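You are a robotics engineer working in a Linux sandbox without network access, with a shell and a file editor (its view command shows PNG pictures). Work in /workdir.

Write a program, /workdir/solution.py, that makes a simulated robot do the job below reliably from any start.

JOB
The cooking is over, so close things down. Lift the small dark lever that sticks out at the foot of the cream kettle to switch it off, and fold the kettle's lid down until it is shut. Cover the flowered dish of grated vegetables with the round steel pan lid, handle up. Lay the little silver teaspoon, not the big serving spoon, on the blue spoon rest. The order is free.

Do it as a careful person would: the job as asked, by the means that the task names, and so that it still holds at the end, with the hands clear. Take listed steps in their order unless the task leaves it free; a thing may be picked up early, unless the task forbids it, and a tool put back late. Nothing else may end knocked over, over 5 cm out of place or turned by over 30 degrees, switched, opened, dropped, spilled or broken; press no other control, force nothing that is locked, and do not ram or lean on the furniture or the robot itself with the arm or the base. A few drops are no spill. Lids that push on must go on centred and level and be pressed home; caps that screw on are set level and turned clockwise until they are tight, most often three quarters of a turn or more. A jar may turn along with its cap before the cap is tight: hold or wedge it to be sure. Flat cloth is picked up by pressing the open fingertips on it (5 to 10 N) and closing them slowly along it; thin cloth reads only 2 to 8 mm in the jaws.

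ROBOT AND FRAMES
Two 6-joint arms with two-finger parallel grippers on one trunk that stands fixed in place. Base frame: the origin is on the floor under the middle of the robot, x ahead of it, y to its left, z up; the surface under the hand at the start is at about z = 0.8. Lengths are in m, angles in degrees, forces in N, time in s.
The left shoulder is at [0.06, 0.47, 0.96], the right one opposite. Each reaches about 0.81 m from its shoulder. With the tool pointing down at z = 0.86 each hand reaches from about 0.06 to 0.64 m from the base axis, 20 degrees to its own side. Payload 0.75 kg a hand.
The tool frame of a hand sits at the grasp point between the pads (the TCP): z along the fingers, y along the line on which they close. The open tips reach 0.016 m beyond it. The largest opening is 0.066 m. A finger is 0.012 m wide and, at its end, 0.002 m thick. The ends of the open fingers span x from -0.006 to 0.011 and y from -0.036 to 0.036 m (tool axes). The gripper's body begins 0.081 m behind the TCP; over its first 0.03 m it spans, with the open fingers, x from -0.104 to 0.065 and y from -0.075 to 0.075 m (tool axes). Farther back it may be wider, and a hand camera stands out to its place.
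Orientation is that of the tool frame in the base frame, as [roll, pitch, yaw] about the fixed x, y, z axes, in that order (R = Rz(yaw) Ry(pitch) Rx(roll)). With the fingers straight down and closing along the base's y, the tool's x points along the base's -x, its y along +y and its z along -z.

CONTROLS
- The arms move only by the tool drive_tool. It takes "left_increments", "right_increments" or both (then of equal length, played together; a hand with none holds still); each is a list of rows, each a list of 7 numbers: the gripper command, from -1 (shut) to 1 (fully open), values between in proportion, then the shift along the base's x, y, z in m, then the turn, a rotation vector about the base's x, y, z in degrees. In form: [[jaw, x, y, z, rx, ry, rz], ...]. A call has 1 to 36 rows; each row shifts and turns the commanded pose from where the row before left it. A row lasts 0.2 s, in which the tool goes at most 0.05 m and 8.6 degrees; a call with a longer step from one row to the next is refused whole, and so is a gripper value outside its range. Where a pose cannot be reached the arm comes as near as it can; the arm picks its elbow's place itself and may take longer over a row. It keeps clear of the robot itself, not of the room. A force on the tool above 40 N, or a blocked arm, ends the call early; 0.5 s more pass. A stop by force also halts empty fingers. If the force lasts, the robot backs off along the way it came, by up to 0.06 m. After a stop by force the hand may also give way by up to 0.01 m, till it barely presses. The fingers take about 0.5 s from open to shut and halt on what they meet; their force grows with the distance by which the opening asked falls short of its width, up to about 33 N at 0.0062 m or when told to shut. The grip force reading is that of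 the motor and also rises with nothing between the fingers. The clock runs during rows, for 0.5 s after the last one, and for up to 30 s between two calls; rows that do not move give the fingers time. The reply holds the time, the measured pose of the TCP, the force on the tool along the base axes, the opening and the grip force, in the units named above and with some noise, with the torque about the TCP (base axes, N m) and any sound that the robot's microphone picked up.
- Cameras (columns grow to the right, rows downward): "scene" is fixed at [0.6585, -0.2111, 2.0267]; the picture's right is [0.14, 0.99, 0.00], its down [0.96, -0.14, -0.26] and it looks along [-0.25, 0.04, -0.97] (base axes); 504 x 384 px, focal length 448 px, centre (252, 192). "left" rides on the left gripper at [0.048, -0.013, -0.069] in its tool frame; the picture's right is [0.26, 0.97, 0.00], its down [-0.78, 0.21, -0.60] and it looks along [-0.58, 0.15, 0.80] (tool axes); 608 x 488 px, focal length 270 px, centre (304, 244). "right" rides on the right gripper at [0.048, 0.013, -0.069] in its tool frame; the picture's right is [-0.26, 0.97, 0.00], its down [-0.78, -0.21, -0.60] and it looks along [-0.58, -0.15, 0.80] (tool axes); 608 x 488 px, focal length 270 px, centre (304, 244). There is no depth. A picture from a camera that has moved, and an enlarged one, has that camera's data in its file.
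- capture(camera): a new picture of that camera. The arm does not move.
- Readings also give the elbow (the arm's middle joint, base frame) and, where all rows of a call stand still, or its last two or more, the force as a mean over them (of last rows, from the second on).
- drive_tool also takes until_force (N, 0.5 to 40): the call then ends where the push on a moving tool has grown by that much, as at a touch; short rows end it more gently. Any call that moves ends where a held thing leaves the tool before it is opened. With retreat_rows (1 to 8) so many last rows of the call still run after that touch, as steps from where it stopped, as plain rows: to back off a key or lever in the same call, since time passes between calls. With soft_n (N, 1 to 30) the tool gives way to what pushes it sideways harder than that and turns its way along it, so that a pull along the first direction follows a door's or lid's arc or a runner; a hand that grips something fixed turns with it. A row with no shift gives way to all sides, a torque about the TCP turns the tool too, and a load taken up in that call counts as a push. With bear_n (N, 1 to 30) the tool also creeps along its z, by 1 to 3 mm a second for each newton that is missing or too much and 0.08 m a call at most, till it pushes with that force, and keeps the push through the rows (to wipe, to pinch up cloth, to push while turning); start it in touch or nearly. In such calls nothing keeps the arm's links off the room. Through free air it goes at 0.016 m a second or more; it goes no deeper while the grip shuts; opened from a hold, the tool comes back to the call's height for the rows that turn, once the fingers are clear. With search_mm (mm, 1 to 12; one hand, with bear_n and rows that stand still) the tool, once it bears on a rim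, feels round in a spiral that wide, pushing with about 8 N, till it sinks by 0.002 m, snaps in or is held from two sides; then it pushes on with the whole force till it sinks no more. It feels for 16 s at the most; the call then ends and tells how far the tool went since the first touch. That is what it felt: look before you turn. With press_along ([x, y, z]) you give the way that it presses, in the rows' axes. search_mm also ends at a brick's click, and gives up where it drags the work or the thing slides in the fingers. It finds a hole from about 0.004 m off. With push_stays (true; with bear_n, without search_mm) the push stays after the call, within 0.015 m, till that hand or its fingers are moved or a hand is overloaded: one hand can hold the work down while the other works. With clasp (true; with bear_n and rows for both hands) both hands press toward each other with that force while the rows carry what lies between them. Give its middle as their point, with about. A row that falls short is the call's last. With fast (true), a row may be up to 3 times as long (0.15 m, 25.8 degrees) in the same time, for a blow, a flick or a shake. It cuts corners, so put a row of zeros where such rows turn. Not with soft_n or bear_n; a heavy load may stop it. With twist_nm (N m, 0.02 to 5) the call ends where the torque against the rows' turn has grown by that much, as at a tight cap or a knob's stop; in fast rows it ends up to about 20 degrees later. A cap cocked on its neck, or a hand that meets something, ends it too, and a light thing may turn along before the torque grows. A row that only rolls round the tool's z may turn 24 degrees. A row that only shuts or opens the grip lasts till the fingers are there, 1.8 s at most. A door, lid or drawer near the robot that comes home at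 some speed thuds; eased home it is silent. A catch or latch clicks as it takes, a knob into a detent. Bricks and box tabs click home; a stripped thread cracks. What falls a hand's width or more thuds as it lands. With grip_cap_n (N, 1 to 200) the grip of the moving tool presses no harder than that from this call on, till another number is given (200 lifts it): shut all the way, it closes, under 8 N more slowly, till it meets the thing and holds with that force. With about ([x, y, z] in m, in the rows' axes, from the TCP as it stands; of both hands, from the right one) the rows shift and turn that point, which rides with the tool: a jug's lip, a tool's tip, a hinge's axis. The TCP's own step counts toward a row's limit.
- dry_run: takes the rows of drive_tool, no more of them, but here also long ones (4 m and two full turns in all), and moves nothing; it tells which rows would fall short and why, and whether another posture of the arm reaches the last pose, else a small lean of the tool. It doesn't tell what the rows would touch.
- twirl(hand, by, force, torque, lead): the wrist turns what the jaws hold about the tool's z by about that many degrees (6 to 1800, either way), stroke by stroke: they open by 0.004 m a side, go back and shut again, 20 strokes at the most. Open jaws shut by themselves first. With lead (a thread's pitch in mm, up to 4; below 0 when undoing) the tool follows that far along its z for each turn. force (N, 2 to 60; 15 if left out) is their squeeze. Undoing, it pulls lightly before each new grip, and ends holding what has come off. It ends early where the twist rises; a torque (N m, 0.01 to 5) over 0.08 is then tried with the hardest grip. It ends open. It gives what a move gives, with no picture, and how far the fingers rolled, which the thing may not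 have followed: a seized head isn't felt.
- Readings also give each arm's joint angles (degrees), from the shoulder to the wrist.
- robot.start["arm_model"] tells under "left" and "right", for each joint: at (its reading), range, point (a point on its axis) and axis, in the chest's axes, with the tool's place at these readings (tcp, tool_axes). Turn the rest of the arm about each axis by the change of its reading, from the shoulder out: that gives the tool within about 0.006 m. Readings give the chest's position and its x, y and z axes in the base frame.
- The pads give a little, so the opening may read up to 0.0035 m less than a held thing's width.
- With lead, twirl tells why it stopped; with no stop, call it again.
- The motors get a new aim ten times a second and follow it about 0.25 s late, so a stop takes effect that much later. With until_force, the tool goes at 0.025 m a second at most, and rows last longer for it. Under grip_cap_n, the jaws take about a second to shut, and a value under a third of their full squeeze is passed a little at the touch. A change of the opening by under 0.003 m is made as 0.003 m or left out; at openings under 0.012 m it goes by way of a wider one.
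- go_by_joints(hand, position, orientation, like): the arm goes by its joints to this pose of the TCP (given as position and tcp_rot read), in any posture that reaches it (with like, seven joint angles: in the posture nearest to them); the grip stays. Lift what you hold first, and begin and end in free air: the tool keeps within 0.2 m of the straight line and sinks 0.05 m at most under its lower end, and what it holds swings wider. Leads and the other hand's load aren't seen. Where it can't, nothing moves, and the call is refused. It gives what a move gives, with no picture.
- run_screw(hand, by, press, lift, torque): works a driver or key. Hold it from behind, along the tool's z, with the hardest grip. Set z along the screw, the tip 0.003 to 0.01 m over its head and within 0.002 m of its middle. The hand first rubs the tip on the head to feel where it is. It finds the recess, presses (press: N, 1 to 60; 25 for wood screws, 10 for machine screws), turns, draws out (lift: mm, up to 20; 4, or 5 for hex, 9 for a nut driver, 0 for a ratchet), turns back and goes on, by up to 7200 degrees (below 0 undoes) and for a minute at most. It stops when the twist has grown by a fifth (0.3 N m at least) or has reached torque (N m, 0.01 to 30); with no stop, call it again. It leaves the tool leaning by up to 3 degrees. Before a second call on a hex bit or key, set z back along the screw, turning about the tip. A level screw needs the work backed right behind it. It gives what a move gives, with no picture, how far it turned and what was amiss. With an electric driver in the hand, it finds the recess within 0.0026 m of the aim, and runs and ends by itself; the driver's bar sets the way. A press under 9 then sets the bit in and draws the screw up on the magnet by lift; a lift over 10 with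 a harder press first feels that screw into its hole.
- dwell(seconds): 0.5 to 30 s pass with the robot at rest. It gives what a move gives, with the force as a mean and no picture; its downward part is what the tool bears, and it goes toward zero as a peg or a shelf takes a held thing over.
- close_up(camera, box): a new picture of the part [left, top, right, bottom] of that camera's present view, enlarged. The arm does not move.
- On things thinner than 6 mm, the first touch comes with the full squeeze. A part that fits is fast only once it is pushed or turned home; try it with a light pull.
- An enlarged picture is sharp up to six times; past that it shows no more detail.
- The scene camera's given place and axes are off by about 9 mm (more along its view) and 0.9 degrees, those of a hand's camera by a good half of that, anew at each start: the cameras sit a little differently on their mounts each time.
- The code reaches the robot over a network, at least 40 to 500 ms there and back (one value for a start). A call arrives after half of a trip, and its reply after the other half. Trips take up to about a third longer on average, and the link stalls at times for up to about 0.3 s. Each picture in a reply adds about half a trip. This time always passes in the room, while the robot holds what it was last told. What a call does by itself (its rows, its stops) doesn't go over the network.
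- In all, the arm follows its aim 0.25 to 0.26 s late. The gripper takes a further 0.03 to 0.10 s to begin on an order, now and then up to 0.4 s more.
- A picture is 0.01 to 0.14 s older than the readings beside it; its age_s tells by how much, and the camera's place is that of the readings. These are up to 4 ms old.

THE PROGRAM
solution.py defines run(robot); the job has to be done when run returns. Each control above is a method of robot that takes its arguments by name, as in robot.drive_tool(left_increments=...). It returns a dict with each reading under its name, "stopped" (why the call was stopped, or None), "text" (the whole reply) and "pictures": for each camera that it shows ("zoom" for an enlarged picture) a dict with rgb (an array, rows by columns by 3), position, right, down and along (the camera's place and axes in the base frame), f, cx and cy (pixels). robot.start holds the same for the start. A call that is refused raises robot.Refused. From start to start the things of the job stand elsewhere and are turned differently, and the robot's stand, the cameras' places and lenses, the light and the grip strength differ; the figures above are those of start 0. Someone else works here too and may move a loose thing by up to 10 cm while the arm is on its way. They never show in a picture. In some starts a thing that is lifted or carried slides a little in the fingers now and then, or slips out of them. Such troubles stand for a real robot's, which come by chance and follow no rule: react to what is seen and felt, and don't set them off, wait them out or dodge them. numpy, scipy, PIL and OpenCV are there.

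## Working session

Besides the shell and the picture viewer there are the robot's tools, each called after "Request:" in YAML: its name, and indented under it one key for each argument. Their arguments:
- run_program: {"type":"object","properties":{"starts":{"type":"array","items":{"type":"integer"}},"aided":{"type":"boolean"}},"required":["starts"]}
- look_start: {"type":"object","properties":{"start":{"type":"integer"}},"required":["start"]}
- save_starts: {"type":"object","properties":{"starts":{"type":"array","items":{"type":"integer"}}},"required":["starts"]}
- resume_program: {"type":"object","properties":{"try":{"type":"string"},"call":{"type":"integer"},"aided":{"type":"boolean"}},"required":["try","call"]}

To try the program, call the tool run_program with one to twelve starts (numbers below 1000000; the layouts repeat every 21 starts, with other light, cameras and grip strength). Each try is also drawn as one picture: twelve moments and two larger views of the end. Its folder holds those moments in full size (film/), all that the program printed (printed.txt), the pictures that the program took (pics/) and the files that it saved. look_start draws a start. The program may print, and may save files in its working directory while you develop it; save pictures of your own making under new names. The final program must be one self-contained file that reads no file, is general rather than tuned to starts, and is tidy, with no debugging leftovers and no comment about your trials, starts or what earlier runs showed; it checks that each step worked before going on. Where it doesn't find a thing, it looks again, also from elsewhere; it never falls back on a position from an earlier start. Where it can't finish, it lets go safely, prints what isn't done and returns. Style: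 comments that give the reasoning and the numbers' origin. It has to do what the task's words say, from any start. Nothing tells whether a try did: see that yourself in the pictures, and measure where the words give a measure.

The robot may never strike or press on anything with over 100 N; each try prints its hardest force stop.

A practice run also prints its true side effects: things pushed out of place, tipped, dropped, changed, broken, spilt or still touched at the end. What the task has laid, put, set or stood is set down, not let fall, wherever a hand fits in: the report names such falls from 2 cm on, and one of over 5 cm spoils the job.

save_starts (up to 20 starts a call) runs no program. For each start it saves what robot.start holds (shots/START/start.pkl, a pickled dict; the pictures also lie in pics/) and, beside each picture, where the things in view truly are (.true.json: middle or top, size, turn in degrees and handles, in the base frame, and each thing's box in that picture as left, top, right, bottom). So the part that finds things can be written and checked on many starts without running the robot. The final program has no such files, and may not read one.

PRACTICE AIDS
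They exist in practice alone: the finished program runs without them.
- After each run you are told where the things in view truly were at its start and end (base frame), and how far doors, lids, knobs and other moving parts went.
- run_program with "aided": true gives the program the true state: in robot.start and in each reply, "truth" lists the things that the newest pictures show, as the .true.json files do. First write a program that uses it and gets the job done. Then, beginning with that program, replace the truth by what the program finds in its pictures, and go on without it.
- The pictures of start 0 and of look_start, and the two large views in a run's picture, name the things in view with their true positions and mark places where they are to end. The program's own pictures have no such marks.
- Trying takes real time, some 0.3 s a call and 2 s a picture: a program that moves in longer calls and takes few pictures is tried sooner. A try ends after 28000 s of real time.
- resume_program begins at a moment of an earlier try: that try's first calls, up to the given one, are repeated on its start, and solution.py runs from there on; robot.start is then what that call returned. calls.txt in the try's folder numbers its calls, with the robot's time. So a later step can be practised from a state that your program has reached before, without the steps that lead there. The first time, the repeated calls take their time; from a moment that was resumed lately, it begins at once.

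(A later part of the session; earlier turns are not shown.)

```bash
cd /workdir && cat dev/src/00_head.py dev/src/10_geom.py dev/src/20_map.py dev/src/25_scene.py
```

```text
"""Close the kitchen down: teaspoon on its rest, kettle off and shut, pan lid on the dish.

Everything is measured in one frame: the counter as the scene camera shows it.  The hand
camera finds its own place in that frame by matching the wood grain, which calibrates the
arm to about a millimetre.  The right arm does all the work.  Lengths are in m.
"""
import copy
import itertools

import cv2
import numpy as np
from scipy.ndimage import map_coordinates
from scipy.optimize import least_squares, minimize
from scipy.spatial import cKDTree

TOP = 0.8                                    # height of the counter, from the task
UP = np.array([0.0, 0.0, 1.0])
FULL_OPENING = 0.066
# In the tool's axes.  The task gives the camera's place and the reach of the tips; their
# middle lies 0.0043 m along x, by the fingers' outline in the hand camera.
TIP = np.array([0.0043, 0.0, 0.016])
MOUNT = np.array([0.048, 0.013, -0.0685])


class Trouble(Exception):
    """A step did not work out; the message says how."""


# ---------------------------------------------------------------- geometry

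def turn(vector):
    """Rotation matrix of a rotation vector in radians."""
    return cv2.Rodrigues(np.asarray(vector, float))[0]


def turn_vector(matrix):
    """Rotation vector of a rotation matrix; exact for small turns too."""
    half = np.array([matrix[2, 1] - matrix[1, 2], matrix[0, 2] - matrix[2, 0],
                     matrix[1, 0] - matrix[0, 1]]) / 2
    return half if np.trace(matrix) > 2.9999 else cv2.Rodrigues(matrix)[0].ravel()


def upright(matrix):
    """The nearest true rotation to axes that were given rounded."""
    u, _, vt = np.linalg.svd(matrix)
    return u @ vt


def heading(degrees):
    """Level unit vector in that direction."""
    return np.array([np.cos(np.radians(degrees)), np.sin(np.radians(degrees)), 0.0])


def bearing(vector):
    return float(np.degrees(np.arctan2(vector[1], vector[0])))


def wrap(degrees, period=360):
    return (degrees + period / 2) % period - period / 2


def gap(a, b):
    """Distance between two places, seen from above."""
    return float(np.hypot(a[0] - b[0], a[1] - b[1]))


def at_height(place, z):
    return np.array([place[0], place[1], z])


def circle(centre, radius, count=72):
    angles = np.linspace(0, 2 * np.pi, count, endpoint=False)
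    return centre + radius * np.stack([np.cos(angles), np.sin(angles), 0 * angles], -1)


def grid(centre, reach, step):
    """Level raster round a centre; its rows run along x and its columns along y."""
    x, y = (np.arange(-round(r / step), round(r / step) + 1) * step
            for r in np.broadcast_to(reach, 2))
    return centre + np.stack(np.broadcast_arrays(x[:, None], y[None, :], 0.0), -1)


def hand_pose(tip, yaw, lean=0.0, toward=None):
    """A pose of the hand as six numbers between which one can interpolate.

    They are the place of the fingertips, the lean as a level vector in degrees and the
    yaw, which is not wrapped, so that it also says which way round the wrist turns.  The
    fingers close across the yaw; the camera is on the side away from it.
    """
    return np.r_[tip, lean * heading(yaw if toward is None else toward)[:2], yaw]


def hand_axes(pose):
    lean = turn(np.radians([pose[4], -pose[3], 0]))
    return lean @ turn(np.radians(pose[5]) * UP) @ np.diag([-1.0, 1.0, -1.0])


def shifted(pose, shift):
    return pose + np.r_[shift, 0, 0, 0]


def blur(image, sigma):
    return cv2.GaussianBlur(image, (0, 0), sigma)


def pick(image, pixels):
    """Values of a one-channel image at (column, row) places of any shape."""
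    return map_coordinates(image, [pixels[..., 1], pixels[..., 0]], order=1, mode='nearest')


class View:
    """A picture with its camera's place.  'free' is 0 where the fingers hide the room."""

    def __init__(self, picture):
        self.rgb = np.asarray(picture['rgb'], np.float32)
        self.focal = float(picture['f'])
        self.centre = np.array([picture['cx'], picture['cy']], float) - 0.5
        self.place = np.array(picture['position'], float)
        self.axes = upright(np.column_stack([picture[k] for k in ('right', 'down', 'along')]))
        self.free = np.ones(self.rgb.shape[:2], np.float32)

    def moved(self, place, axes):
        other = copy.copy(self)
        other.place, other.axes = place, axes
        return other

    def project(self, points):
        local = (np.asarray(points, float) - self.place) @ self.axes
        return self.centre + self.focal * local[..., :2] / np.maximum(local[..., 2:], 1e-3)

    def rays(self, pixels):
        flat = (np.asarray(pixels, float) - self.centre) / self.focal
        return np.concatenate([flat, np.ones(flat.shape[:-1] + (1,))], -1) @ self.axes.T

    def on_level(self, pixels, z):
        rays = self.rays(pixels)
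        return self.place + rays * (z - self.place[2]) / rays[..., 2:]

    def sample(self, image, points):
        """The image's values where these points show; 0 outside the picture."""
        pixels = self.project(points).astype(np.float32)
        table = pixels if pixels.ndim == 3 else pixels[None]
        values = cv2.remap(image, table, None, cv2.INTER_LINEAR)
        return values if pixels.ndim == 3 else values[0]

    def sees(self, points):
        return self.sample(self.free, points) > 0.99


# ---------------------------------------------------------------- the counter as a map

def wood(view):
    """1 where the picture shows bare counter: its red is 1.4 to 1.8 times its green."""
    red, green, blue = np.moveaxis(blur(view.rgb, 1) + 2, -1, 0)
    return ((red > 1.22 * green) & (red > 1.3 * blue) & (red > 30)) * view.free


def grain(view, points, margin):
    """The wood's grain on a raster, coarse and fine, and where the raster shows wood.

    Red minus blue is free of the white glare, which differs between cameras.  Each band
    is scaled to the same contrast everywhere, so that exposure does not matter.
    """
    bare = cv2.erode(wood(view), np.ones((margin, margin)), borderValue=0)
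    mask = (view.sample(bare, points) > 0.99).astype(np.float32)
    tone = np.log(np.maximum(view.rgb[..., 0] - view.rgb[..., 2], 0) + 8)
    tone = view.sample(tone, points)

    def mean(values, sigma):
        return blur(values * mask, sigma) / np.maximum(blur(mask, sigma), 1e-3)

    def band(small, large):
        detail = mean(tone, small) - mean(tone, large)
        return mask * detail / np.sqrt(mean(detail ** 2, 2 * large) + 1e-4)

    return band(2.2, 12), band(1, 6), mask


class CounterMap:
    """The grain of the counter from above, in which a hand camera can find its place."""

    STEP = 0.0015

    def __init__(self, views, centre, reach):
        points = grid(centre, reach, self.STEP)
        self.corner = points[0, 0]
        self.coarse, self.fine, self.mask = np.zeros((3,) + points.shape[:2], np.float32)
        for view in views:
            inside = cv2.erode(view.sees(points).astype(np.uint8), np.ones((7, 7))) > 0
            for layer, part in zip((self.coarse, self.fine, self.mask), grain(view, points, 3)):
                layer[inside] = part[inside]

    def read(self, layer, points):
        cells = ((points - self.corner)[..., 1::-1] / self.STEP).astype(np.float32)
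        table = cells if cells.ndim == 3 else cells[None]
        return cv2.remap(layer, table, None, cv2.INTER_LINEAR).reshape(points.shape[:-1])

    def patch(self, view):
        """The grain that a hand camera sees, out to where its view gets too flat."""
        below = at_height(view.place, TOP)
        reach = min(2.4 * (view.place[2] - TOP), 0.45)
        points = grid(below, reach, self.STEP)
        coarse, fine, mask = grain(view, points, 7)
        mask *= np.linalg.norm(points - below, axis=-1) < reach
        return points, coarse * mask, fine * mask, mask

    def candidates(self, view, points, values, mask, tilt, shift):
        """The best few camera poses within that tilt (degrees) and shift, by correlation."""
        step = 3 * self.STEP
        cells = np.argwhere(mask > 0)
        (top, left), (bottom, right) = cells.min(0), cells.max(0)
        box = np.array([[left, top], [right, top], [right, bottom], [left, bottom]])
        marks = np.vstack([points[box[:, 1], box[:, 0]], points[mask > 0].mean(0)])
        centre = marks[:4].mean(0)
        raster = grid(centre, (marks[2] - centre)[:2], step)
        ground = self.read(self.coarse, grid(centre, (marks[2] - centre)[:2] + shift, step))
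        slack = (np.array(ground.shape) - raster.shape[:2]) / 2
        found = []
        for angles in itertools.product(np.arange(-tilt, tilt + 1, 2.0), repeat=3):
            if np.linalg.norm(angles) > 1.15 * tilt:
                continue
            tipped = turn(np.radians(angles))
            rays = (marks - view.place) @ tipped.T
            landed = view.place + rays * (TOP - view.place[2]) / rays[:, 2:]
            back = marks[4] - landed[4]
            corners = (landed[:4] + back - raster[0, 0])[:, 1::-1] / step
            warp = cv2.getPerspectiveTransform(np.float32(box), np.float32(corners))
            piece = cv2.warpPerspective(values, warp, raster.shape[1::-1])
            _, peak, _, (column, row) = cv2.minMaxLoc(cv2.matchTemplate(ground, piece, cv2.TM_CCORR))
            offset = back + np.r_[([row, column] - slack) * step, 0]
            found.append((peak / np.sqrt(np.sum(piece ** 2) + 1),
                          view.moved(view.place + offset, tipped @ view.axes)))
        return [guess for _, guess in sorted(found, key=lambda f: -f[0])[:6]]

    def align(self, view, rays, values, mask, layer):
        """Gauss-Newton fit of the camera's pose to one layer; rays are in its own axes."""
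        skip = 1 + int(np.sqrt(mask.sum() / 8000))
        chosen = mask[::skip, ::skip] > 0
        rays, values = rays[::skip, ::skip][chosen], values[::skip, ::skip][chosen]
        if len(values) < 200:
            return 0.0, view, None
        slopes = [cv2.Sobel(layer, cv2.CV_32F, *d, scale=1 / 8 / self.STEP) for d in ((0, 1), (1, 0))]
        for _ in range(12):
            arms = rays @ view.axes.T
            arms *= (TOP - view.place[2]) / np.minimum(arms[:, 2:], -1e-3)
            points = view.place + arms
            mapped, known = self.read(layer, points), self.read(self.mask, points) > 0.99
            slope = np.column_stack([self.read(s, points) for s in slopes])
            slope = np.column_stack([slope, -np.sum(slope * arms[:, :2], 1) / arms[:, 2]])
            jacobian = np.column_stack([slope, np.cross(arms, slope)])
            weight = known / (1 + ((values - mapped) / 0.7) ** 2)
            normal = jacobian.T @ (jacobian * weight[:, None])
            step = 1.3 * np.linalg.solve(normal + np.diag([1e4] * 3 + [1e2] * 3),
                                         jacobian.T @ (weight * (values - mapped)))
            view = view.moved(view.place + step[:3], turn(step[3:]) @ view.axes)
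        values, mapped = values[known], mapped[known]
        match = values @ mapped / np.sqrt((values @ values) * (mapped @ mapped) + 1e-9)
        # The blur ties some ten cells together, so only every tenth counts as news.
        return match * min(1, known.mean() / 0.7), view, normal * skip ** 2 / 10

    def locate(self, view, tilt, shift):
        """(correlation, view at its true pose, information matrix of that pose)."""
        points, coarse, _, mask = self.patch(view)
        if mask.sum() < 2000:
            return 0.0, view, None
        rays = (points - view.place) @ view.axes
        guesses = self.candidates(view, points, coarse, mask, tilt, shift) if tilt else [view]
        result = max((self.align(g, rays, coarse, mask, self.coarse) for g in guesses),
                     key=lambda r: r[0])
        for sharp in (False, True):
            view = result[1]
            if result[0] < 0.3 or view.place[2] < TOP + 0.02:
                return 0.0, view, None
            points, coarse, fine, mask = self.patch(view)
            result = self.align(view, (points - view.place) @ view.axes, fine if sharp else coarse,
                                mask, self.fine if sharp else self.coarse)
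        return result


def scene_view(robot, centre, reach, detail):
    """The scene camera's view of a patch of the counter, pieced together from close-ups.

    'detail' is the size of a pixel on the counter.  Each close-up has an exposure of its
    own, so each is scaled to the whole picture's.
    """
    whole = View(robot.capture(camera='scene')['pictures']['scene'])
    size = np.array(whole.rgb.shape[1::-1])
    wanted = whole.project(grid(centre, reach, 0.01)).reshape(-1, 2)
    wanted = np.clip(wanted, 0, size - 1)
    low, high = np.floor(wanted.min(0)), np.ceil(wanted.max(0)) + 1
    zoom = np.clip(np.linalg.norm(centre - whole.place) / whole.focal / detail, 1.2, 6)
    tile = np.round(size / zoom)
    view = copy.copy(whole)
    view.focal, view.centre = whole.focal * zoom, (whole.centre - low) * zoom
    columns, rows = np.int32((high - low) * zoom)
    points = view.place + view.rays(np.stack(np.meshgrid(np.arange(columns), np.arange(rows)), -1))
    view.rgb, view.free = whole.sample(whole.rgb, points), whole.sample(whole.free, points)
    counts = np.ceil(np.maximum((high - low - 4) / (tile - 4), 1)).astype(int)
    starts = [np.linspace(a, b - t, n) if n > 1 else [(a + b - t) / 2]
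              for a, b, t, n in zip(low, high, tile, counts)]
    for corner in itertools.product(*starts):
        corner = np.clip(np.round(corner), 0, size - tile)
        if not np.all((wanted >= corner) & (wanted < corner + tile), 1).any():
            continue
        box = [int(edge) for edge in np.r_[corner, corner + tile]]
        part = View(robot.close_up(camera='scene', box=box)['pictures']['zoom'])
        inside, pixels = part.sees(points), part.sample(part.rgb, points)
        view.rgb[inside] = pixels[inside] * view.rgb[inside].mean(0) / pixels[inside].mean(0)
    return view
```

```bash
cd /workdir && cat dev/src/30_arm.py
```

```text
# ---------------------------------------------------------------- the arm

def read_axes(reply):
    roll, pitch, yaw = np.radians(reply['right_tcp_rot'])
    return turn([0, 0, yaw]) @ turn([0, pitch, 0]) @ turn([roll, 0, 0])


class Chain:
    """Kinematics of the right arm as its readings have it, for the fingertips."""

    def __init__(self, start):
        model = start['arm_model']['right']
        self.used = [i for i, (low, high) in enumerate(model['range']) if high > low]
        chest, frame = np.array(start['chest position']), np.array(start['chest axes']).T
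        self.zero = np.radians(model['at'])[self.used]
        self.limits = np.radians(model['range'])[self.used]
        self.points = chest + np.array(model['point'])[self.used] @ frame.T
        axes = np.array(model['axis'])[self.used] @ frame.T
        self.axes = axes / np.linalg.norm(axes, axis=1, keepdims=True)
        self.tool = upright(frame @ np.array(model['tool_axes']).T)
        self.tip = chest + frame @ model['tcp'] + self.tool @ TIP
        self.shoulder = self.points[1]

    def forward(self, joints):
        """(tip, tool axes, points on the joints, axes of the joints)."""
        rotation, shift, points, axes = np.eye(3), np.zeros(3), [], []
        for point, axis, angle in zip(self.points, self.axes, joints - self.zero):
            points.append(rotation @ point + shift)
            axes.append(rotation @ axis)
            rotation = rotation @ turn(axis * angle)
            shift = points[-1] - rotation @ point
        return rotation @ self.tip + shift, rotation @ self.tool, np.array(points), np.array(axes)

    def inverse(self, tip, tool, joints):
        """Joints for that pose, by Newton steps from the given ones; None if out of reach."""
        for _ in range(40):
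            place, axes, points, spins = self.forward(joints)
            miss = np.r_[tip - place, turn_vector(tool @ axes.T)]
            if np.abs(miss).max() < 2e-5:
                return joints
            jacobian = np.vstack([np.cross(spins, place - points).T, spins.T])
            step = np.linalg.solve(jacobian.T @ jacobian + 1e-6 * np.eye(6), jacobian.T @ miss)
            joints = joints + step * min(1, 0.3 / np.abs(step).max())
        return None


def finger_edges(view, camera, opening):
    """Pixels along the outline of both fingertips, and the normals that point off them.

    The corners and slopes are those of the fingers in the hand camera's pictures.
    """
    along = np.linspace(0.1, 0.9, 12)[:, None]
    pixels, normals = [], []
    for side in (-1, 1):
        outer, near, far = np.array([[0.0092, side * (opening / 2 + 0.0024), TIP[2]],
                                     [0.0092, side * opening / 2, TIP[2]],
                                     [-0.0006, side * opening / 2, TIP[2]]])
        for a, b in ((outer + 0.03 * np.array([0.203, side * 0.43, -1]), outer), (near, far),
                     (far, far + 0.03 * np.array([-0.36, side * 0.1, -1]))):
            line = view.project(a + along * (b - a) - camera[..., None, :])
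            run = line[..., -1:, :] - line[..., :1, :]
            run *= side / np.linalg.norm(run, axis=-1, keepdims=True)
            pixels.append(line)
            normals.append(np.broadcast_to(run[..., ::-1] * [-1, 1], line.shape))
    return np.concatenate(pixels, -2), np.concatenate(normals, -2)


def find_mount(views, lens, opening):
    """Where the hand camera really sits, from the outline of the open fingers.

    The fingers are black and stay put, so the brightest of several views shows them
    against a light ground.  The mount may be a centimetre or more from the given one.
    """
    image = blur(np.max([v.rgb.max(-1) for v in views], 0), 1)
    view = views[0].moved(np.zeros(3), lens)
    offsets = np.arange(-0.015, 0.0151, 0.0015)
    trials = MOUNT + np.array(list(itertools.product(offsets, repeat=3)))
    pixels, normals = finger_edges(view, trials, opening)
    soft = np.log(blur(image, 2) + 15)
    inside, outside = pick(soft, pixels - 5 * normals), pick(soft, pixels + 5 * normals)
    mount = trials[np.argmax(np.mean(np.minimum(outside - inside, 0.7) - 0.5 * inside, 1))]
    for reach in (8, 4, 3):
        pixels, normals = finger_edges(view, mount, opening)
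        across = np.arange(-reach, reach + 0.1, 0.25)
        probes = pixels[:, None] + across[:, None] * normals[:, None]
        rise = pick(image, probes + normals[:, None]) - pick(image, probes - normals[:, None])
        edges, clear = pixels + across[rise.argmax(1), None] * normals, rise.max(1) > 15
        mount = least_squares(
            lambda m: np.r_[clear * np.sum((finger_edges(view, m, opening)[0] - edges) * normals, 1),
                            (m - MOUNT) / 0.01], mount, loss='soft_l1', x_scale=1e-3).x
    return mount


class Arm:
    """The right arm, moved and read in the frame of the counter's map."""

    # Spread of what is calibrated: six joint offsets (the task says 2 to 6 degrees at the
    # hand); the map's shift, turn and scale, from the scene camera's 9 mm and 0.9 degrees;
    # and the hand camera's turn on its mount, a good half of that.
    SPREAD = np.array([0.04] * 6 + [0.02] * 3 + [0.015] * 3 + [0.012] + [0.008] * 3)
    PIVOT = np.array([0.45, -0.2, TOP])

    def __init__(self, robot):
        self.robot = robot
        self.chain = Chain(robot.start)
        self.errors = np.zeros(len(self.SPREAD))
        self.sightings = []
        self.mount = MOUNT
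        self.lens = read_axes(robot.start).T @ View(robot.start['pictures']['right']).axes
        self.play = np.zeros(6)
        self.order = FULL_OPENING
        self.note(robot.start)
        self.yaw = np.degrees(self.joints[0] - self.joints[5])

    def note(self, reply):
        """Take over the readings; the pose is read finer than the joints, so refine them."""
        self.reply = reply
        self.opening = reply['right_width']
        joints = np.radians(reply['right_joint angles'])[self.chain.used]
        axes = read_axes(reply)
        finer = self.chain.inverse(reply['right_position'] + axes @ TIP, axes, joints)
        self.joints = joints if finer is None or np.abs(finer - joints).max() > 0.05 else finer

    # -- where the hand truly is

    def placed(self, joints, errors=None):
        """Tip and tool axes in the map at these readings."""
        errors = self.errors if errors is None else errors
        tip, axes, _, _ = self.chain.forward(joints + errors[:6])
        twist = turn(errors[9:12])
        return self.PIVOT + errors[6:9] + (1 + errors[12]) * twist @ (tip - self.PIVOT), twist @ axes

    def camera(self, joints, errors=None):
        errors = self.errors if errors is None else errors
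        tip, axes = self.placed(joints, errors)
        axes = axes @ turn(errors[13:])
        return tip + axes @ (self.mount - TIP), axes @ self.lens

    @property
    def tip(self):
        return self.placed(self.joints)[0]

    @property
    def pose(self):
        tip, axes = self.placed(self.joints)
        lean = np.degrees(np.arccos(np.clip(-axes[2, 2], -1, 1)))
        pose = hand_pose(tip, 0, lean, bearing(axes[:, 2]))
        closing = hand_axes(pose).T @ axes[:, 1]
        yaw = bearing([closing[1], closing[0]])
        pose[5] = self.yaw + wrap(yaw - self.yaw)
        return pose

    def misfit(self, sighting, errors):
        joints, seen, whiten = sighting
        place, axes = self.camera(joints, errors)
        return whiten @ np.r_[place - seen.place, turn_vector(axes @ seen.axes.T)]

    def learn(self, joints, seen, information):
        """Fit the arm's errors to all poses at which the hand camera has found itself."""
        # No fit of rigid links is better than about 1 mm and a quarter of a degree.
        floor = np.diag([0.001] * 3 + [0.004] * 3) ** 2
        spread = np.linalg.inv(information + np.eye(6)) + floor
        self.sightings.append((joints, seen, np.linalg.inv(np.linalg.cholesky(spread))))
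        self.errors = least_squares(
            lambda e: np.concatenate([self.misfit(s, e) for s in self.sightings] + [e / self.SPREAD]),
            self.errors, x_scale=self.SPREAD, loss='soft_l1', f_scale=2.5).x

    def picture(self):
        """A new picture of the hand camera, at its calibrated pose and with the fingers masked."""
        view = View(self.robot.capture(camera='right')['pictures']['right'])
        own = view.moved(self.mount, self.lens)
        for side in (-1, 1):
            wedge = [[x, side * (self.opening / 2 + y), z]
                     for xs, ys, z in (((-0.003, 0.012), (-0.002, 0.005), 0.018),
                                       ((-0.03, 0.026), (-0.002, 0.036), -0.058))
                     for x in xs for y in ys]
            hull = cv2.convexHull(np.int32(own.project(wedge)))
            cv2.fillConvexPoly(view.free, hull, 0)
        return view.moved(*self.camera(self.joints))

    # -- planning

    def joints_for(self, pose, near):
        """Readings at which the hand has that pose, or None where the arm can't hold it."""
        errors = self.errors
        back = turn(errors[9:12]).T
        tip = self.PIVOT + back @ (pose[:3] - self.PIVOT - errors[6:9]) / (1 + errors[12])
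        joints = self.chain.inverse(tip, back @ hand_axes(pose), near + errors[:6])
        if joints is None:
            return None
        joints = joints - errors[:6]
        room = np.minimum(joints - self.chain.limits[:, 0], self.chain.limits[:, 1] - joints)
        return joints if room.min() > np.radians(3) else None

    def route(self, poses, speed, joints):
        """Joints for each row along straight lines through the poses; None if out of reach."""
        rows = []
        for a, b in zip(poses, poses[1:]):
            # A row lasts 0.2 s; 6 degrees leave room for the friction's share under its 8.6.
            count = int(np.ceil(max(np.linalg.norm((b - a)[:3]) / (0.2 * speed),
                                    np.linalg.norm((b - a)[3:]) / 6, 1)))
            for share in np.arange(1, count + 1) / count:
                joints = self.joints_for(a + share * (b - a), joints)
                if joints is None:
                    return None
                rows.append(joints)
        return rows

    # -- moving

    def friction(self, joints):
        """How far each joint trails its command; the shoulder's grows with its load."""
        reach = gap(self.chain.forward(joints)[0], self.chain.shoulder)
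        return np.radians([0.12, 0.35 + 1.2 * reach, 0.42, 0.18, 0.18, 0.18])

    def commanded(self, joints):
        tip, axes, _, _ = self.chain.forward(joints + self.play)
        return tip - axes @ TIP, axes

    def drive(self, rows, **options):
        reply = self.robot.drive_tool(right_increments=np.array(rows, float).tolist(), **options)
        self.note(reply)
        if reply['stopped'] or 'out of reach' in reply['text']:
            self.play = np.zeros(6)
            raise Trouble('the arm stopped: %s' % (reply['stopped'] or 'out of reach'))

    def follow(self, route, extra=0.0):
        """Drive through these readings, leading each joint by its friction.

        The rows start from where the hand is read to be, so whatever else holds it off
        its command (sag, a load) is carried along and needs no model.
        """
        jaw = 2 * self.order / FULL_OPENING - 1
        joints, rows = self.joints, []
        place, axes = self.commanded(joints)
        for goal in route:
            band = self.friction(goal)
            self.play = np.clip(self.play + 8 * (goal - joints) + extra, -band, band)
            joints = goal
            next_place, next_axes = self.commanded(joints + extra)
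            step = np.r_[next_place - place, np.degrees(turn_vector(next_axes @ axes.T))]
            parts = int(np.ceil(max(np.linalg.norm(step[:3]) / 0.048, np.linalg.norm(step[3:]) / 8.4, 1)))
            rows += [np.r_[jaw, step / parts]] * parts
            place, axes = next_place, next_axes
        rows.append(np.r_[jaw, np.zeros(6)])
        for first in range(0, len(rows), 36):
            self.drive(rows[first:first + 36])

    def move(self, *poses, speed=0.15, within=None):
        """Go through the poses; with 'within', creep on till the tips are that near."""
        route = self.route((self.pose,) + poses, speed, self.joints)
        if route is None:
            raise Trouble('the way is out of reach')
        self.yaw = poses[-1][5]
        self.follow(route)
        stuck = np.zeros(6, bool)
        for _ in range(5 if within else 0):
            if np.linalg.norm(self.tip - poses[-1][:3]) < within:
                break
            before, miss = self.joints, route[-1] - self.joints
            # A joint that did not answer a small step is still inside its friction.
            self.follow(route[-1:], stuck * np.sign(miss) * np.radians(0.15))
            stuck = (np.abs(self.joints - before) < 0.3 * np.abs(miss)) & (np.abs(miss) > np.radians(0.1))

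    def set_opening(self, opening, **options):
        self.order = opening
        self.drive([np.r_[2 * opening / FULL_OPENING - 1, np.zeros(6)]] * 2, **options)
```

```bash
cd /workdir && cat dev/src/40_find.py dev/src/42_solid.py
```

```text
# ---------------------------------------------------------------- colours

def hues(view):
    """Brightness, ln(red / green) and ln(green / blue) of each pixel.

    The ratios hardly change with the light.  Wood has about 0.45 and 0.4, steel and white
    china 0 to 0.15 in both, the rest -0.5 and -0.6, the vegetables 0.15 and 1.2.
    """
    red, green, blue = np.moveaxis(blur(view.rgb, 0.6) + 6, -1, 0)
    return np.maximum(np.maximum(red, green), blue), np.log(red / green), np.log(green / blue)


def ramp(values, none, full):
    return np.clip((values - none) / (full - none), 0, 1)


def greyness(view):
    _, warm, _ = hues(view)
    return ramp(warm, 0.4, 0.05) * ramp(warm, -0.4, -0.1)


def blueness(view):
    _, warm, yellow = hues(view)
    return ramp(warm + yellow, 0.3, -0.6)


def yellowness(view):
    _, warm, yellow = hues(view)
    return ramp(yellow - 2 * np.abs(warm), 0.1, 0.6)


def whiteness(view):
    bright, warm, yellow = hues(view)
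    return ramp(bright, 80, 130) * ramp(warm, 0.35, 0.18) * ramp(np.abs(yellow), 0.6, 0.35)


def blackness(view):
    bright, warm, yellow = hues(view)
    return ramp(bright, 125, 85) * ramp(np.abs(warm), 0.35, 0.15)


# ---------------------------------------------------------------- flat things, by their outline

class Sighted:
    """Where a thing is: the middle of its foot, its yaw, and how well it fitted (0 to 1)."""

    def __init__(self, place, yaw=0.0, size=1.0):
        self.place, self.yaw, self.size = np.array(place, float), float(yaw), size
        self.score = 0.0

    def points(self, own):
        """Points given in the thing's own axes, in the map."""
        return self.place + self.size * np.asarray(own, float) @ turn(np.radians(self.yaw) * UP).T


def climb(score, guess, strides, is_round=False):
    """The best pose near a guess, by score(thing, stride), in ever smaller strides (m).

    A round thing has no yaw to fit; its size is fitted instead, as the map's scale is up
    to 2.5 % off.
    """
    def posed(v):
        place = guess.place + [v[0] / 1000, v[1] / 1000, 0]
        if is_round:
            return Sighted(place, guess.yaw, 1 + 0.03 * np.tanh(v[2] / 3))
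        return Sighted(place, guess.yaw + v[2])

    best = np.zeros(3)
    for stride in strides:
        start = best + 700 * stride * np.eye(4, 3, -1)
        best = minimize(lambda v: -score(posed(v), stride), best, method='Nelder-Mead',
                        options=dict(initial_simplex=start, xatol=0.1, fatol=1e-3, maxfev=150)).x
    return posed(best)


class Outline:
    """The rim of a thing that is the same on both sides of its x axis.

    It fits where the measure of its colour is high just inside and low just outside.
    """

    def __init__(self, stations, colour, neck=None, slant=0.0):
        """'stations' are (x, half width, height) from end to end; 'slant' is dz/dy.

        A thing without a neck is round; else handle and bowl, which meet at x = neck,
        must both fit: the bars of a trivet make good handles.
        """
        side = np.array(stations, float)
        run = np.r_[0, np.cumsum(np.linalg.norm(np.diff(side[:, :2], axis=0), axis=1))]
        even = (np.arange(50) + 0.5) / 50 * run[-1]
        side = np.column_stack([np.interp(even, run, column) for column in side.T])
        normals = np.cross(UP, np.gradient(side, axis=0))
        normals /= np.linalg.norm(normals, axis=1, keepdims=True)
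        self.edge = np.vstack([side, side * [1, -1, 1]])
        self.edge[:, 2] += slant * self.edge[:, 1]
        self.normals = np.vstack([normals, normals * [1, -1, 1]])
        self.colour, self.is_round = colour, neck is None
        x = self.edge[:, 0]
        self.parts = np.array([np.isfinite(x)] if self.is_round else [x < neck, x >= neck])

    def pairs(self, width):
        """Points that far inside and outside the rim, but never past the middle line."""
        inward = np.minimum(width, np.abs(self.edge[:, 1:2] / self.normals[:, 1:2]))
        return self.edge - inward * self.normals, self.edge + width * self.normals

    def layers(self, view):
        return self.colour(view)[..., None]

    def steps(self, inner, outer, seen):
        return np.mean(inner - outer, 0)[:, 0], seen

    def contrast(self, view, layers, thing, width, partly):
        """Mean step across the rim; it falls off where too little of it is in view.

        Steps of three widths make a peak at the best fit, where one would make a plateau.
        """
        points = thing.points([self.pairs(share * width) for share in (0.4, 0.7, 1)])
        points = points.swapaxes(0, 1).reshape(6, -1, 3)
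        inner, outer = view.sample(layers, points).reshape(2, 3, len(self.edge), -1)
        steps, seen = self.steps(inner, outer, view.sees(points).all(0))
        if partly:
            return float(np.sum(steps * seen) / max(seen.sum(), 0.25 * len(seen)))
        means = self.parts @ (steps * seen) / np.maximum(self.parts @ (1.0 * seen), 0.6 * self.parts.sum(1))
        return float(np.prod(np.maximum(means, 1e-3)) ** (1 / len(means)))

    def fit(self, view, guess, layers=None, partly=False):
        """The best fit near a guess, scored across up to 0.004 m each way."""
        layers = self.layers(view) if layers is None else layers
        found = climb(lambda thing, width: self.contrast(view, layers, thing, width, partly),
                      guess, (0.008, 0.004, 0.002), self.is_round)
        found.score = self.contrast(view, layers, found, 0.004, partly)
        return found

    def sift(self, flat):
        return flat[..., 0]

    def search(self, view, centre, reach, count=4):
        """The likeliest places, best first, within that reach of a centre at foot height."""
        layers = self.layers(view)
        step, height = 0.002, self.edge[:, 2].mean()
        half = int(np.abs(self.edge[:, :2]).max() / step) + 5
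        raster = grid(centre + height * UP, np.add(reach, half * step), step)
        seen = view.sees(raster).astype(np.float32)
        flat = self.sift(view.sample(layers, raster).reshape(seen.shape + (-1,))) * seen
        # What is hidden is filled in from its surroundings, so that it makes no edges.
        flat = blur(np.where(seen > 0, flat, blur(flat, 6) / np.maximum(blur(seen, 6), 0.01)), 0.8)
        yaws = np.arange(0, 1 if self.is_round else 360, 4)
        scores = np.ones((len(yaws),) + tuple(np.array(flat.shape) - 2 * half), np.float32)
        for (which, yaw), part in itertools.product(enumerate(yaws), self.parts):
            kernel = np.zeros((2 * half + 1,) * 2, np.float32)
            for sign, own in zip((1, -1), self.pairs(0.005)):
                cells = np.int32(np.round(Sighted(np.zeros(3), yaw).points(own[part]) / step)) + half
                np.add.at(kernel, (cells[:, 0], cells[:, 1]), sign)
            scores[which] *= np.maximum(cv2.matchTemplate(flat, kernel, cv2.TM_CCORR), 0)
        found = []
        for _ in range(count):
            which, row, column = np.unravel_index(scores.argmax(), scores.shape)
            guess = Sighted(raster[row + half, column + half] - height * UP, yaws[which])
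            found.append(self.fit(view, guess, layers))
            alike = np.abs(wrap(yaws - guess.yaw)) < 30
            scores[alike, max(row - 10, 0):row + 11, max(column - 10, 0):column + 11] = -1
        return sorted(found, key=lambda thing: -thing.score)


class Slender(Outline):
    """A thin steel thing: it must stand out on both sides at once, as no mere edge does.

    Glare turns the wood as grey as steel, so a step in brightness counts as well.
    """

    def layers(self, view):
        bright, warm, yellow = hues(view)
        return np.dstack([self.colour(view), warm / 0.3, yellow / 0.4, np.log(bright) / 0.9])

    def steps(self, inner, outer, seen):
        steps = np.mean(np.sqrt(inner[..., 0]) * np.tanh(np.linalg.norm((inner - outer)[..., 1:], axis=-1)), 0)
        # The better side counts a little, for a spoon that lies along the counter's edge.
        steps = 0.8 * steps.reshape(2, -1).min(0) + 0.2 * steps.reshape(2, -1).max(0)
        return np.tile(steps, 2), np.tile(seen.reshape(2, -1).all(0), 2)

    def sift(self, flat):
        """Grey that is narrower than 0.04 m, and grey that glitters."""
        grey, light = flat[..., 0].copy(), flat[..., 3].copy()
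        disc = cv2.getStructuringElement(cv2.MORPH_ELLIPSE, (21, 21))
        glitter = np.tanh(5 * blur(np.abs(light - cv2.medianBlur(light, 5)), 1.2))
        return cv2.morphologyEx(grey, cv2.MORPH_TOPHAT, disc) + 2 * grey * glitter


def arc(centre, length, width, height, first=180, last=0):
    """Stations along half an ellipse, or part of it."""
    return [(centre + length * np.cos(a), width * np.sin(a), height)
            for a in np.radians(np.linspace(first, last, 25))]


# Shapes as triangulated from pictures, from the middle of each thing's foot; x points to the
# bowl of the spoon and of the rest.  At 0.14 m the outline fits no serving spoon.  The rest
# has a round bottom and lies tipped by 8 degrees.
SPOON = Slender(arc(-0.066, 0.004, 0.0047, 0.002, 180, 90)
                + [(-0.043, 0.0045, 0.0025), (-0.006, 0.0029, 0.0096), (0.012, 0.0023, 0.013),
                   (0.021, 0.0027, 0.013)] + arc(0.046, 0.0235, 0.0145, 0.0097, 165, 0),
                greyness, neck=0.023)
REST = Outline(arc(-0.086, 0.023, 0.0238, 0.0105, 180, 90) + [(-0.012, 0.0245, 0.0147)]
               + arc(0.05, 0.0595, 0.0475, 0.018, 145, 0), blueness, neck=0.0, slant=0.14)
DISH_RADIUS, DISH_HEIGHT, LID_RADIUS = 0.0875, 0.048, 0.0825
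DISH = Outline(arc(0, DISH_RADIUS, DISH_RADIUS, DISH_HEIGHT), whiteness)
LID = Outline(arc(0, LID_RADIUS, LID_RADIUS, 0.005), greyness)
KETTLE_BASE = Outline(arc(0, 0.09, 0.09, 0.012), blackness)
STRAP = np.array([(x, 0, np.interp(abs(x), [0.025, 0.047], [0.033, 0.012]))
                  for x in np.linspace(-0.055, 0.055, 45)])


def strap_direction(view, lid):
    """(yaw, strength) of the lid's strap handle: a line of sharp edges on smooth steel."""
    size = view.focal * 0.001 / np.linalg.norm(lid.place - view.place)
    light = np.log(hues(view)[0] + 15)
    sharp = np.abs(blur(light, 0.6 * size) - blur(light, 2.5 * size))
    sharp = np.minimum(sharp / 0.15, 1) * ramp(yellowness(view), 0.3, 0)
    strip = STRAP + np.linspace(-0.005, 0.005, 7)[:, None, None] * [0, 1, 0]
    yaws = np.arange(0, 180)
    points = np.array([Sighted(lid.place, yaw).points(strip).reshape(-1, 3) for yaw in yaws])
    seen = view.sees(points)
    strengths = np.sum(view.sample(sharp, points) * seen, 1) / np.maximum(seen.sum(1), 100)
    return yaws[strengths.argmax()], strengths.max() - np.median(strengths)


def share(view, measure, thing, radius, own_centre):
    """Mean of a measure over what is in view of a level disc on a thing."""
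    points = thing.points(np.vstack([circle(np.array(own_centre), radius * r, 30) for r in (0.3, 0.6, 0.9)]))
    seen = view.sees(points)
    return float(np.sum(view.sample(measure, points) * seen) / max(seen.sum(), 10))


def best_of(things, least):
    """The thing with the best score, or None if that is under the least that will do."""
    best = max(things, key=lambda thing: thing.score)
    return best if best.score >= least else None


def find_spoon(view, centre, reach):
    """A spoon scores 0.6 or more; other thin grey things 0.3, as they have no glittering bowl."""
    light, grey = np.log(hues(view)[0]), greyness(view)
    found = SPOON.search(view, centre, reach, 6)
    for spoon in found:
        mean = share(view, light, spoon, 0.011, (0.046, 0, 0.007))
        glitter = share(view, np.abs(light - mean), spoon, 0.011, (0.046, 0, 0.007))
        inside, outside = (view.sample(grey, spoon.points(p)).mean() for p in SPOON.pairs(0.005))
        spoon.score *= ramp(glitter, 0.05, 0.25) * ramp(inside - outside, 0.05, 0.35)
    return best_of(found, 0.45)


def find_rest(view, centre, reach):
    return best_of(REST.search(view, centre, reach, 2), 0.55)


def find_dish(view, centre, reach):
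    """Of the white dishes, the one with the yellow shreds in it."""
    found, yellow = DISH.search(view, centre, reach), yellowness(view)
    for dish in found:
        dish.score *= ramp(share(view, yellow, dish, 0.04, (0, 0, 0.025)), 0.1, 0.5)
    return best_of(found, 0.55)


def find_lid(view, centre, reach):
    """The steel disc with a strap across it; its yaw is that of the strap."""
    found = LID.search(view, centre, reach, 3)
    for lid in found:
        lid.yaw, strength = strap_direction(view, lid)
        lid.score *= ramp(strength, 0.05, 0.22)
    return best_of(found, 0.4)


# ---------------------------------------------------------------- solids, as points on their surface

def lathe(*profile, spacing=0.005):
    """A round body with this profile of (radius, height)."""
    rings = []
    for a, b in zip(np.array(profile), np.array(profile)[1:]):
        for radius, z in np.linspace(a, b, int(np.linalg.norm(b - a) / spacing) + 2):
            rings.append(circle(z * UP, radius, int(2 * np.pi * radius / spacing) + 1))
    return np.vstack(rings)


def rod(a, b, radius):
    """A rod with round ends."""
    way = np.subtract(b, a)
    length = np.linalg.norm(way)
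    tube = lathe((0, -radius), (0.7 * radius, -0.7 * radius), (radius, 0), (radius, length),
                 (0.7 * radius, length + 0.7 * radius), (0, length + radius))
    tilt = np.arccos(way[2] / length) * heading(bearing(way) + 90)
    return a + tube @ turn(tilt).T


def block(low, high, spacing=0.005):
    lines = [np.linspace(a, b, int((b - a) / spacing) + 2) for a, b in zip(low, high)]
    points = np.array(list(itertools.product(*lines)))
    return points[np.any((points == low) | (points == high), 1)]


def filled(outline):
    return np.vstack([outline.edge * [1, part, 1] for part in (0, 0.25, 0.5, 0.75, 1)])


SOLIDS = {
    'spoon': SPOON.edge,
    'rest': np.vstack([filled(REST), REST.edge]),
    'dish': lathe((0.045, 0), (DISH_RADIUS, 0.05), (0, 0.05)),
    'lid': np.vstack([lathe((LID_RADIUS, 0), (LID_RADIUS, 0.005), (0, 0.015)), STRAP]),
}
# The gripper within the task's bounds: the fingers' rail, a camera block on either side of
# it and the motors up to the wrist, in the tool's axes.
GRIPPER = np.vstack([block((-0.035, -0.075, -0.111), (0.035, 0.075, -0.081), 0.012),
                     block((-0.104, -0.027, -0.127), (-0.035, 0.027, -0.081), 0.012),
                     block((0.035, -0.008, -0.111), (0.065, 0.034, -0.064), 0.012),
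                     lathe((0.04, -0.111), (0.04, -0.24), (0, -0.245), spacing=0.018)])
FOREARM_RADIUS = 0.045


def hand_solid(opening):
    """The whole hand, from its tips.  The fingers are wedges, as in finger_edges."""
    fingers = [(x, side * (opening / 2 + y), TIP[2] - back)
               for back in np.arange(0, 0.09, 0.006) for side in (-1, 1)
               for x in np.linspace(-0.0006 - 0.36 * back, 0.0092 + 0.203 * back, 3)
               for y in (0, min(0.0024 + 0.43 * back, 0.035))]
    return np.vstack([fingers, GRIPPER]) - TIP
```

```bash
cd /workdir && cat dev/src/45_kettle.py dev/src/50_job.py dev/t_k.py
```

```text
# ---------------------------------------------------------------- the kettle

# The kettle as triangulated from pictures: from the middle of its foot, x to the spout.
LEVER_BEARING = 120
LAMP = 0.1145 * heading(LEVER_BEARING) + 0.033 * UP      # in the middle of the lever's paddle
LEVER = np.vstack([block((0.103, -0.013, 0.026), (0.128, 0.013, 0.033)),
                   block((0.078, -0.004, 0.031), (0.103, 0.004, 0.037))]
                  ) @ turn(np.radians(LEVER_BEARING) * UP).T
HINGE = np.array([-0.062, 0.0, 0.215])
WIDE_OPEN = 82
BASE = lathe((0.0895, 0), (0.0895, 0.022), (0.078, 0.027))
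BODY = lathe((0.078, 0.027), (0.061, 0.212))
MOUTH = np.vstack([lathe((0.061, 0.212), (0, 0.212)), rod([0.05, 0, 0.2], [0.078, 0, 0.206], 0.007)])
GRIP_LINE = [(-0.075, 0, 0.06), (-0.114, 0, 0.06), (-0.129, 0, 0.08), (-0.124, 0, 0.17),
             (-0.105, 0, 0.195), (-0.065, 0, 0.198)]
GRIP = [rod(a, b, 0.011) for a, b in zip(GRIP_LINE, GRIP_LINE[1:])]
FLAP = lathe((0, 0.213), (0.06, 0.213), (0.06, 0.219), (0, 0.226))
FLAP = FLAP[FLAP[:, 0] < 0.048]
KNOB = lathe((0.004, 0.225), (0.011, 0.237), (0, 0.244)) + [0.013, 0, 0]


def swung(points, angle):
    """Points of the shut kettle lid, with the lid open by that angle."""
    return HINGE + (points - HINGE) @ turn([0, -np.radians(angle), 0]).T


def kettle_parts(angle):
    """The kettle's convex parts from the bottom up, each with whether it is cream."""
    dark = [MOUTH] + GRIP + [swung(FLAP, angle), swung(KNOB, angle)]
    return [(BASE, False), (LEVER, False), (BODY, True)] + [(part, False) for part in dark]


def kettle_match(view, layers, kettle, parts):
    """How much of a drawing of the kettle from above has the right colour, less how much has not."""
    hulls = [(view.project(kettle.points(part)), cream) for part, cream in parts]
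    every = np.vstack([hull for hull, _ in hulls])
    low = np.clip(np.int32(every.min(0)) - 1, 0, np.array(layers.shape[1::-1]) - 2)
    window = layers[low[1]:max(int(every[:, 1].max()), low[1]) + 2,
                    low[0]:max(int(every[:, 0].max()), low[0]) + 2]
    drawing = np.zeros(window.shape, np.uint8)
    for hull, cream in hulls:
        cv2.fillConvexPoly(drawing, cv2.convexHull(np.int32(16 * (hull - low))),
                           (not cream, cream), shift=4)
    # A kettle covers about 0.035 m2 of the counter.
    full = 0.035 * (view.focal / np.linalg.norm(view.place - kettle.place)) ** 2
    return float(np.sum(drawing * window)) / full


def corners(parts):
    """The parts with only as many of their points as a drawing needs."""
    ways = lathe(*[(0.012 * np.sin(a), 0.012 * np.cos(a)) for a in np.linspace(0, np.pi, 5)])
    ways = np.vstack([ways, circle(np.zeros(3), 1, 24) + 0.3 * UP, circle(np.zeros(3), 1, 24) - 0.3 * UP])
    return [(part[np.unique(np.argmax(part @ ways.T, 0))], cream) for part, cream in parts]


def find_kettle(view, centre, reach):
    """The kettle in a view from above, with its lid's angle as 'open_by'."""
    layers = 2 * np.dstack([blackness(view), whiteness(view)]) - 1
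    layers *= view.free[..., None]
    shapes = {angle: corners(kettle_parts(angle)) for angle in (0, 20, 40, 60, WIDE_OPEN)}
    guesses = [(Sighted(base.place, yaw), angle) for base in KETTLE_BASE.search(view, centre, reach, 5)
               for yaw in range(0, 360, 12) for angle in (0, WIDE_OPEN)]
    kettle, angle = max(guesses, key=lambda g: kettle_match(view, layers, g[0], shapes[g[1]]))
    kettle = climb(lambda thing, _: kettle_match(view, layers, thing, shapes[angle]), kettle, (0.008, 0.003))
    kettle.score, kettle.open_by = max((kettle_match(view, layers, kettle, parts), angle)
                                       for angle, parts in shapes.items())
    return kettle


# ---------------------------------------------------------------- the job

# The part of the counter that the right arm can work on, and a pose from which the arm
# hides none of it from the scene camera.
MIDDLE, EXTENT = np.array([0.52, -0.22, TOP]), (0.34, 0.52)
ASIDE = hand_pose([0.2, -0.7, 1.08], -45)
STAND = block((0.13, -0.6, 0.83), (0.17, 0.4, 0.835), 0.01)      # front edge of the robot's table
ROOMY = 0.025                                # clearance that is wanted on the way
FINDERS = {'spoon': find_spoon, 'rest': find_rest, 'dish': find_dish, 'lid': find_lid,
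           'kettle': find_kettle}


class Workplace:
    """What is where, and how the hand gets about without touching it."""

    def __init__(self, robot):
        self.robot = robot
        self.arm = Arm(robot)
        self.things = {}
        self.clutter = np.zeros((0, 3))
        self.load = np.zeros((0, 3))          # the carried thing, from the tips in tool axes
        self.map = None

    # -- keeping clear

    def obstacles(self, *but):
        solids = [STAND, self.clutter]
        for name, thing in self.things.items():
            if name not in but:
                solids.append(thing.points(SOLIDS[name] if name != 'kettle' else
                                           np.vstack([part for part, _ in kettle_parts(thing.open_by)])))
        return cKDTree(np.vstack(solids))

    def clearances(self, route, obstacles, opening=None):
        """For each set of joints, how far hand, load and forearm stay from the obstacles."""
        arm = self.arm
        solid = np.vstack([hand_solid(arm.opening if opening is None else opening), self.load])
        distances = []
        for joints in route:
            tip, axes = arm.placed(joints)
            read_tip, _, points, _ = arm.chain.forward(joints + arm.errors[:6])
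            forearm = np.linspace(points[2], points[4], 8) + tip - read_tip
            distances.append(min(obstacles.query(tip + solid @ axes.T, distance_upper_bound=0.04)[0].min(),
                                 obstacles.query(forearm)[0].min() - FOREARM_RADIUS, 0.04))
        return np.array(distances)

    def ways(self, start, goal):
        """Lists of poses that lead to the goal, the shorter ones first."""
        ways = [[goal]]
        lowest = max(start[2], goal[2])
        for rise, inward in itertools.product((0, 0.04, 0.08, 0.15, 0.25), (0, 0.06, 0.12, 0.2)):
            ends = [shifted(pose, (lowest + rise - pose[2]) * UP) for pose in (start, goal)]
            drawn = [shifted(pose, inward * heading(bearing(self.arm.chain.shoulder - pose[:3])))
                     for pose in ends]
            ways += [[ends[0], (drawn[0] + drawn[1]) / 2, ends[1], goal], [*drawn, goal]]
        return sorted(ways, key=lambda way: np.linalg.norm(np.diff([start] + way, axis=0)[:, :3], axis=1).sum())

    def travel(self, goal, but=(), speed=0.15, within=None):
        """Go to a pose by the shortest way that is roomy, else by the roomiest."""
        arm, obstacles = self.arm, self.obstacles(*but)
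        start, best, most = arm.pose, None, -1.0
        for way in self.ways(start, goal):
            way = [b for a, b in zip([start] + way, way) if np.abs(a - b).max() > 1e-4] or [goal]
            route = arm.route([start] + way, 0.075, arm.joints)
            if route is None:
                continue
            room = self.clearances([arm.joints] + route, obstacles)
            if room.min() > most:
                best, most = way, room.min()
            if most >= min(ROOMY, room[0] - 0.003, room[-1] - 0.003):
                break
        else:
            if most < 0.008:
                raise Trouble('there is no clear way')
        arm.move(*best, speed=speed, within=within)

    # -- looking

    def survey(self):
        """With the arm aside, find all things from above."""
        view = scene_view(self.robot, MIDDLE, EXTENT, 0.0011)
        for name, finder in FINDERS.items():
            self.things[name] = finder(view, MIDDLE, EXTENT)
        self.map = CounterMap([view], MIDDLE, np.add(EXTENT, 0.06))
        return view

    def place_view(self, joints, view):
        """Refine the calibration with a hand camera's view; returns it at its best pose."""
        arm = self.arm
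        known = len(arm.sightings)
        match, seen, information = self.map.locate(
            view.moved(*arm.camera(joints)), *((8, 0.07) if known == 0 else (4, 0.03) if known < 3 else (0, 0)))
        # A true match correlates at 0.7 to 0.95, a false one under 0.6.
        if match > 0.7:
            arm.learn(joints, seen, information)
        return view.moved(*arm.camera(joints))

    def look(self):
        return self.place_view(self.arm.joints, self.arm.picture())

    def calibrate(self):
        """Look at the counter from four unlike postures."""
        arm, shots = self.arm, []
        for pose in (hand_pose([0.33, -0.56, 0.97], 10, 5), hand_pose([0.40, -0.42, 0.94], -70, 20, 0),
                     hand_pose([0.36, -0.42, 0.93], 75, 15, 0), hand_pose([0.30, -0.25, 0.97], 40, 15)):
            self.travel(pose)
            shots.append((arm.joints, arm.picture()))
        arm.mount = find_mount([view for _, view in shots], arm.lens, arm.opening)
        for shot in shots:
            self.place_view(*shot)


def run(robot):
    w=Workplace(robot); a=w.arm
    a.move(hand_pose([0.27,-0.45,1.1],0),ASIDE,speed=.2); w.survey(); w.calibrate()
    K=w.things['kettle']; lamp=K.points(LAMP); az=K.yaw+LEVER_BEARING-180
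    def st(tag,name):
        t=robot.truth[name]; print(tag,'now',t['now'],'tip',((a.tip-(lamp if 'sw' in name else K.points(HINGE)))@turn(np.radians(az if 'sw' in name else K.yaw)*UP)*1e3).round(1),'F',a.reply['right_contact_force'],a.reply['text'].split('sound')[1][:60] if 'sound' in a.reply['text'] else '')
    w.travel(hand_pose(lamp-.05*heading(az)+[0,0,.05],az,40),within=.002); w.look()
    a.set_opening(.012)
    a.move(hand_pose(lamp-.03*heading(az)+[0,0,-.017],az,52),speed=.06,within=.0015); a.picture()
    a.move(hand_pose(lamp-.002*heading(az)+[0,0,-.02],az,52),speed=.04,within=.0015); a.picture(); st('in','kettle switch')
    for k in range(1,9):
        a.move(hand_pose(lamp-.002*heading(az)+[0,0,-.02+.0025*k],az,52),speed=.02); a.picture(); st(k,'kettle switch')
        if robot.truth['kettle switch']['now']<1: break
    a.move(shifted(a.pose,-.035*heading(az)),hand_pose(lamp-.05*heading(az)+[0,0,.05],az,40),speed=.06); a.set_opening(.066); w.look(); st('out','kettle switch')
    a.set_opening(0.)
    def at(ang,off=0): return hand_pose(K.points(swung(np.array([.035,0,.224+off]),ang)),70,58)
    w.travel(at(82,.045),within=.003); a.picture()
    for ang in (82,70,55,40,25,15,8,4,0,-3):
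        a.move(at(ang),speed=.05); a.picture(); robot.capture(camera='scene'); st(ang,'kettle lid')
    a.move(at(0,.04),speed=.05); robot.capture(camera='scene'); st('up','kettle lid')
    a.set_opening(.066)
    w.travel(hand_pose(K.place+[-.14,-.17,.2],50,55)); a.picture()
    w.travel(ASIDE); scene_view(robot,K.place+.1*UP,.12,.0009)
```

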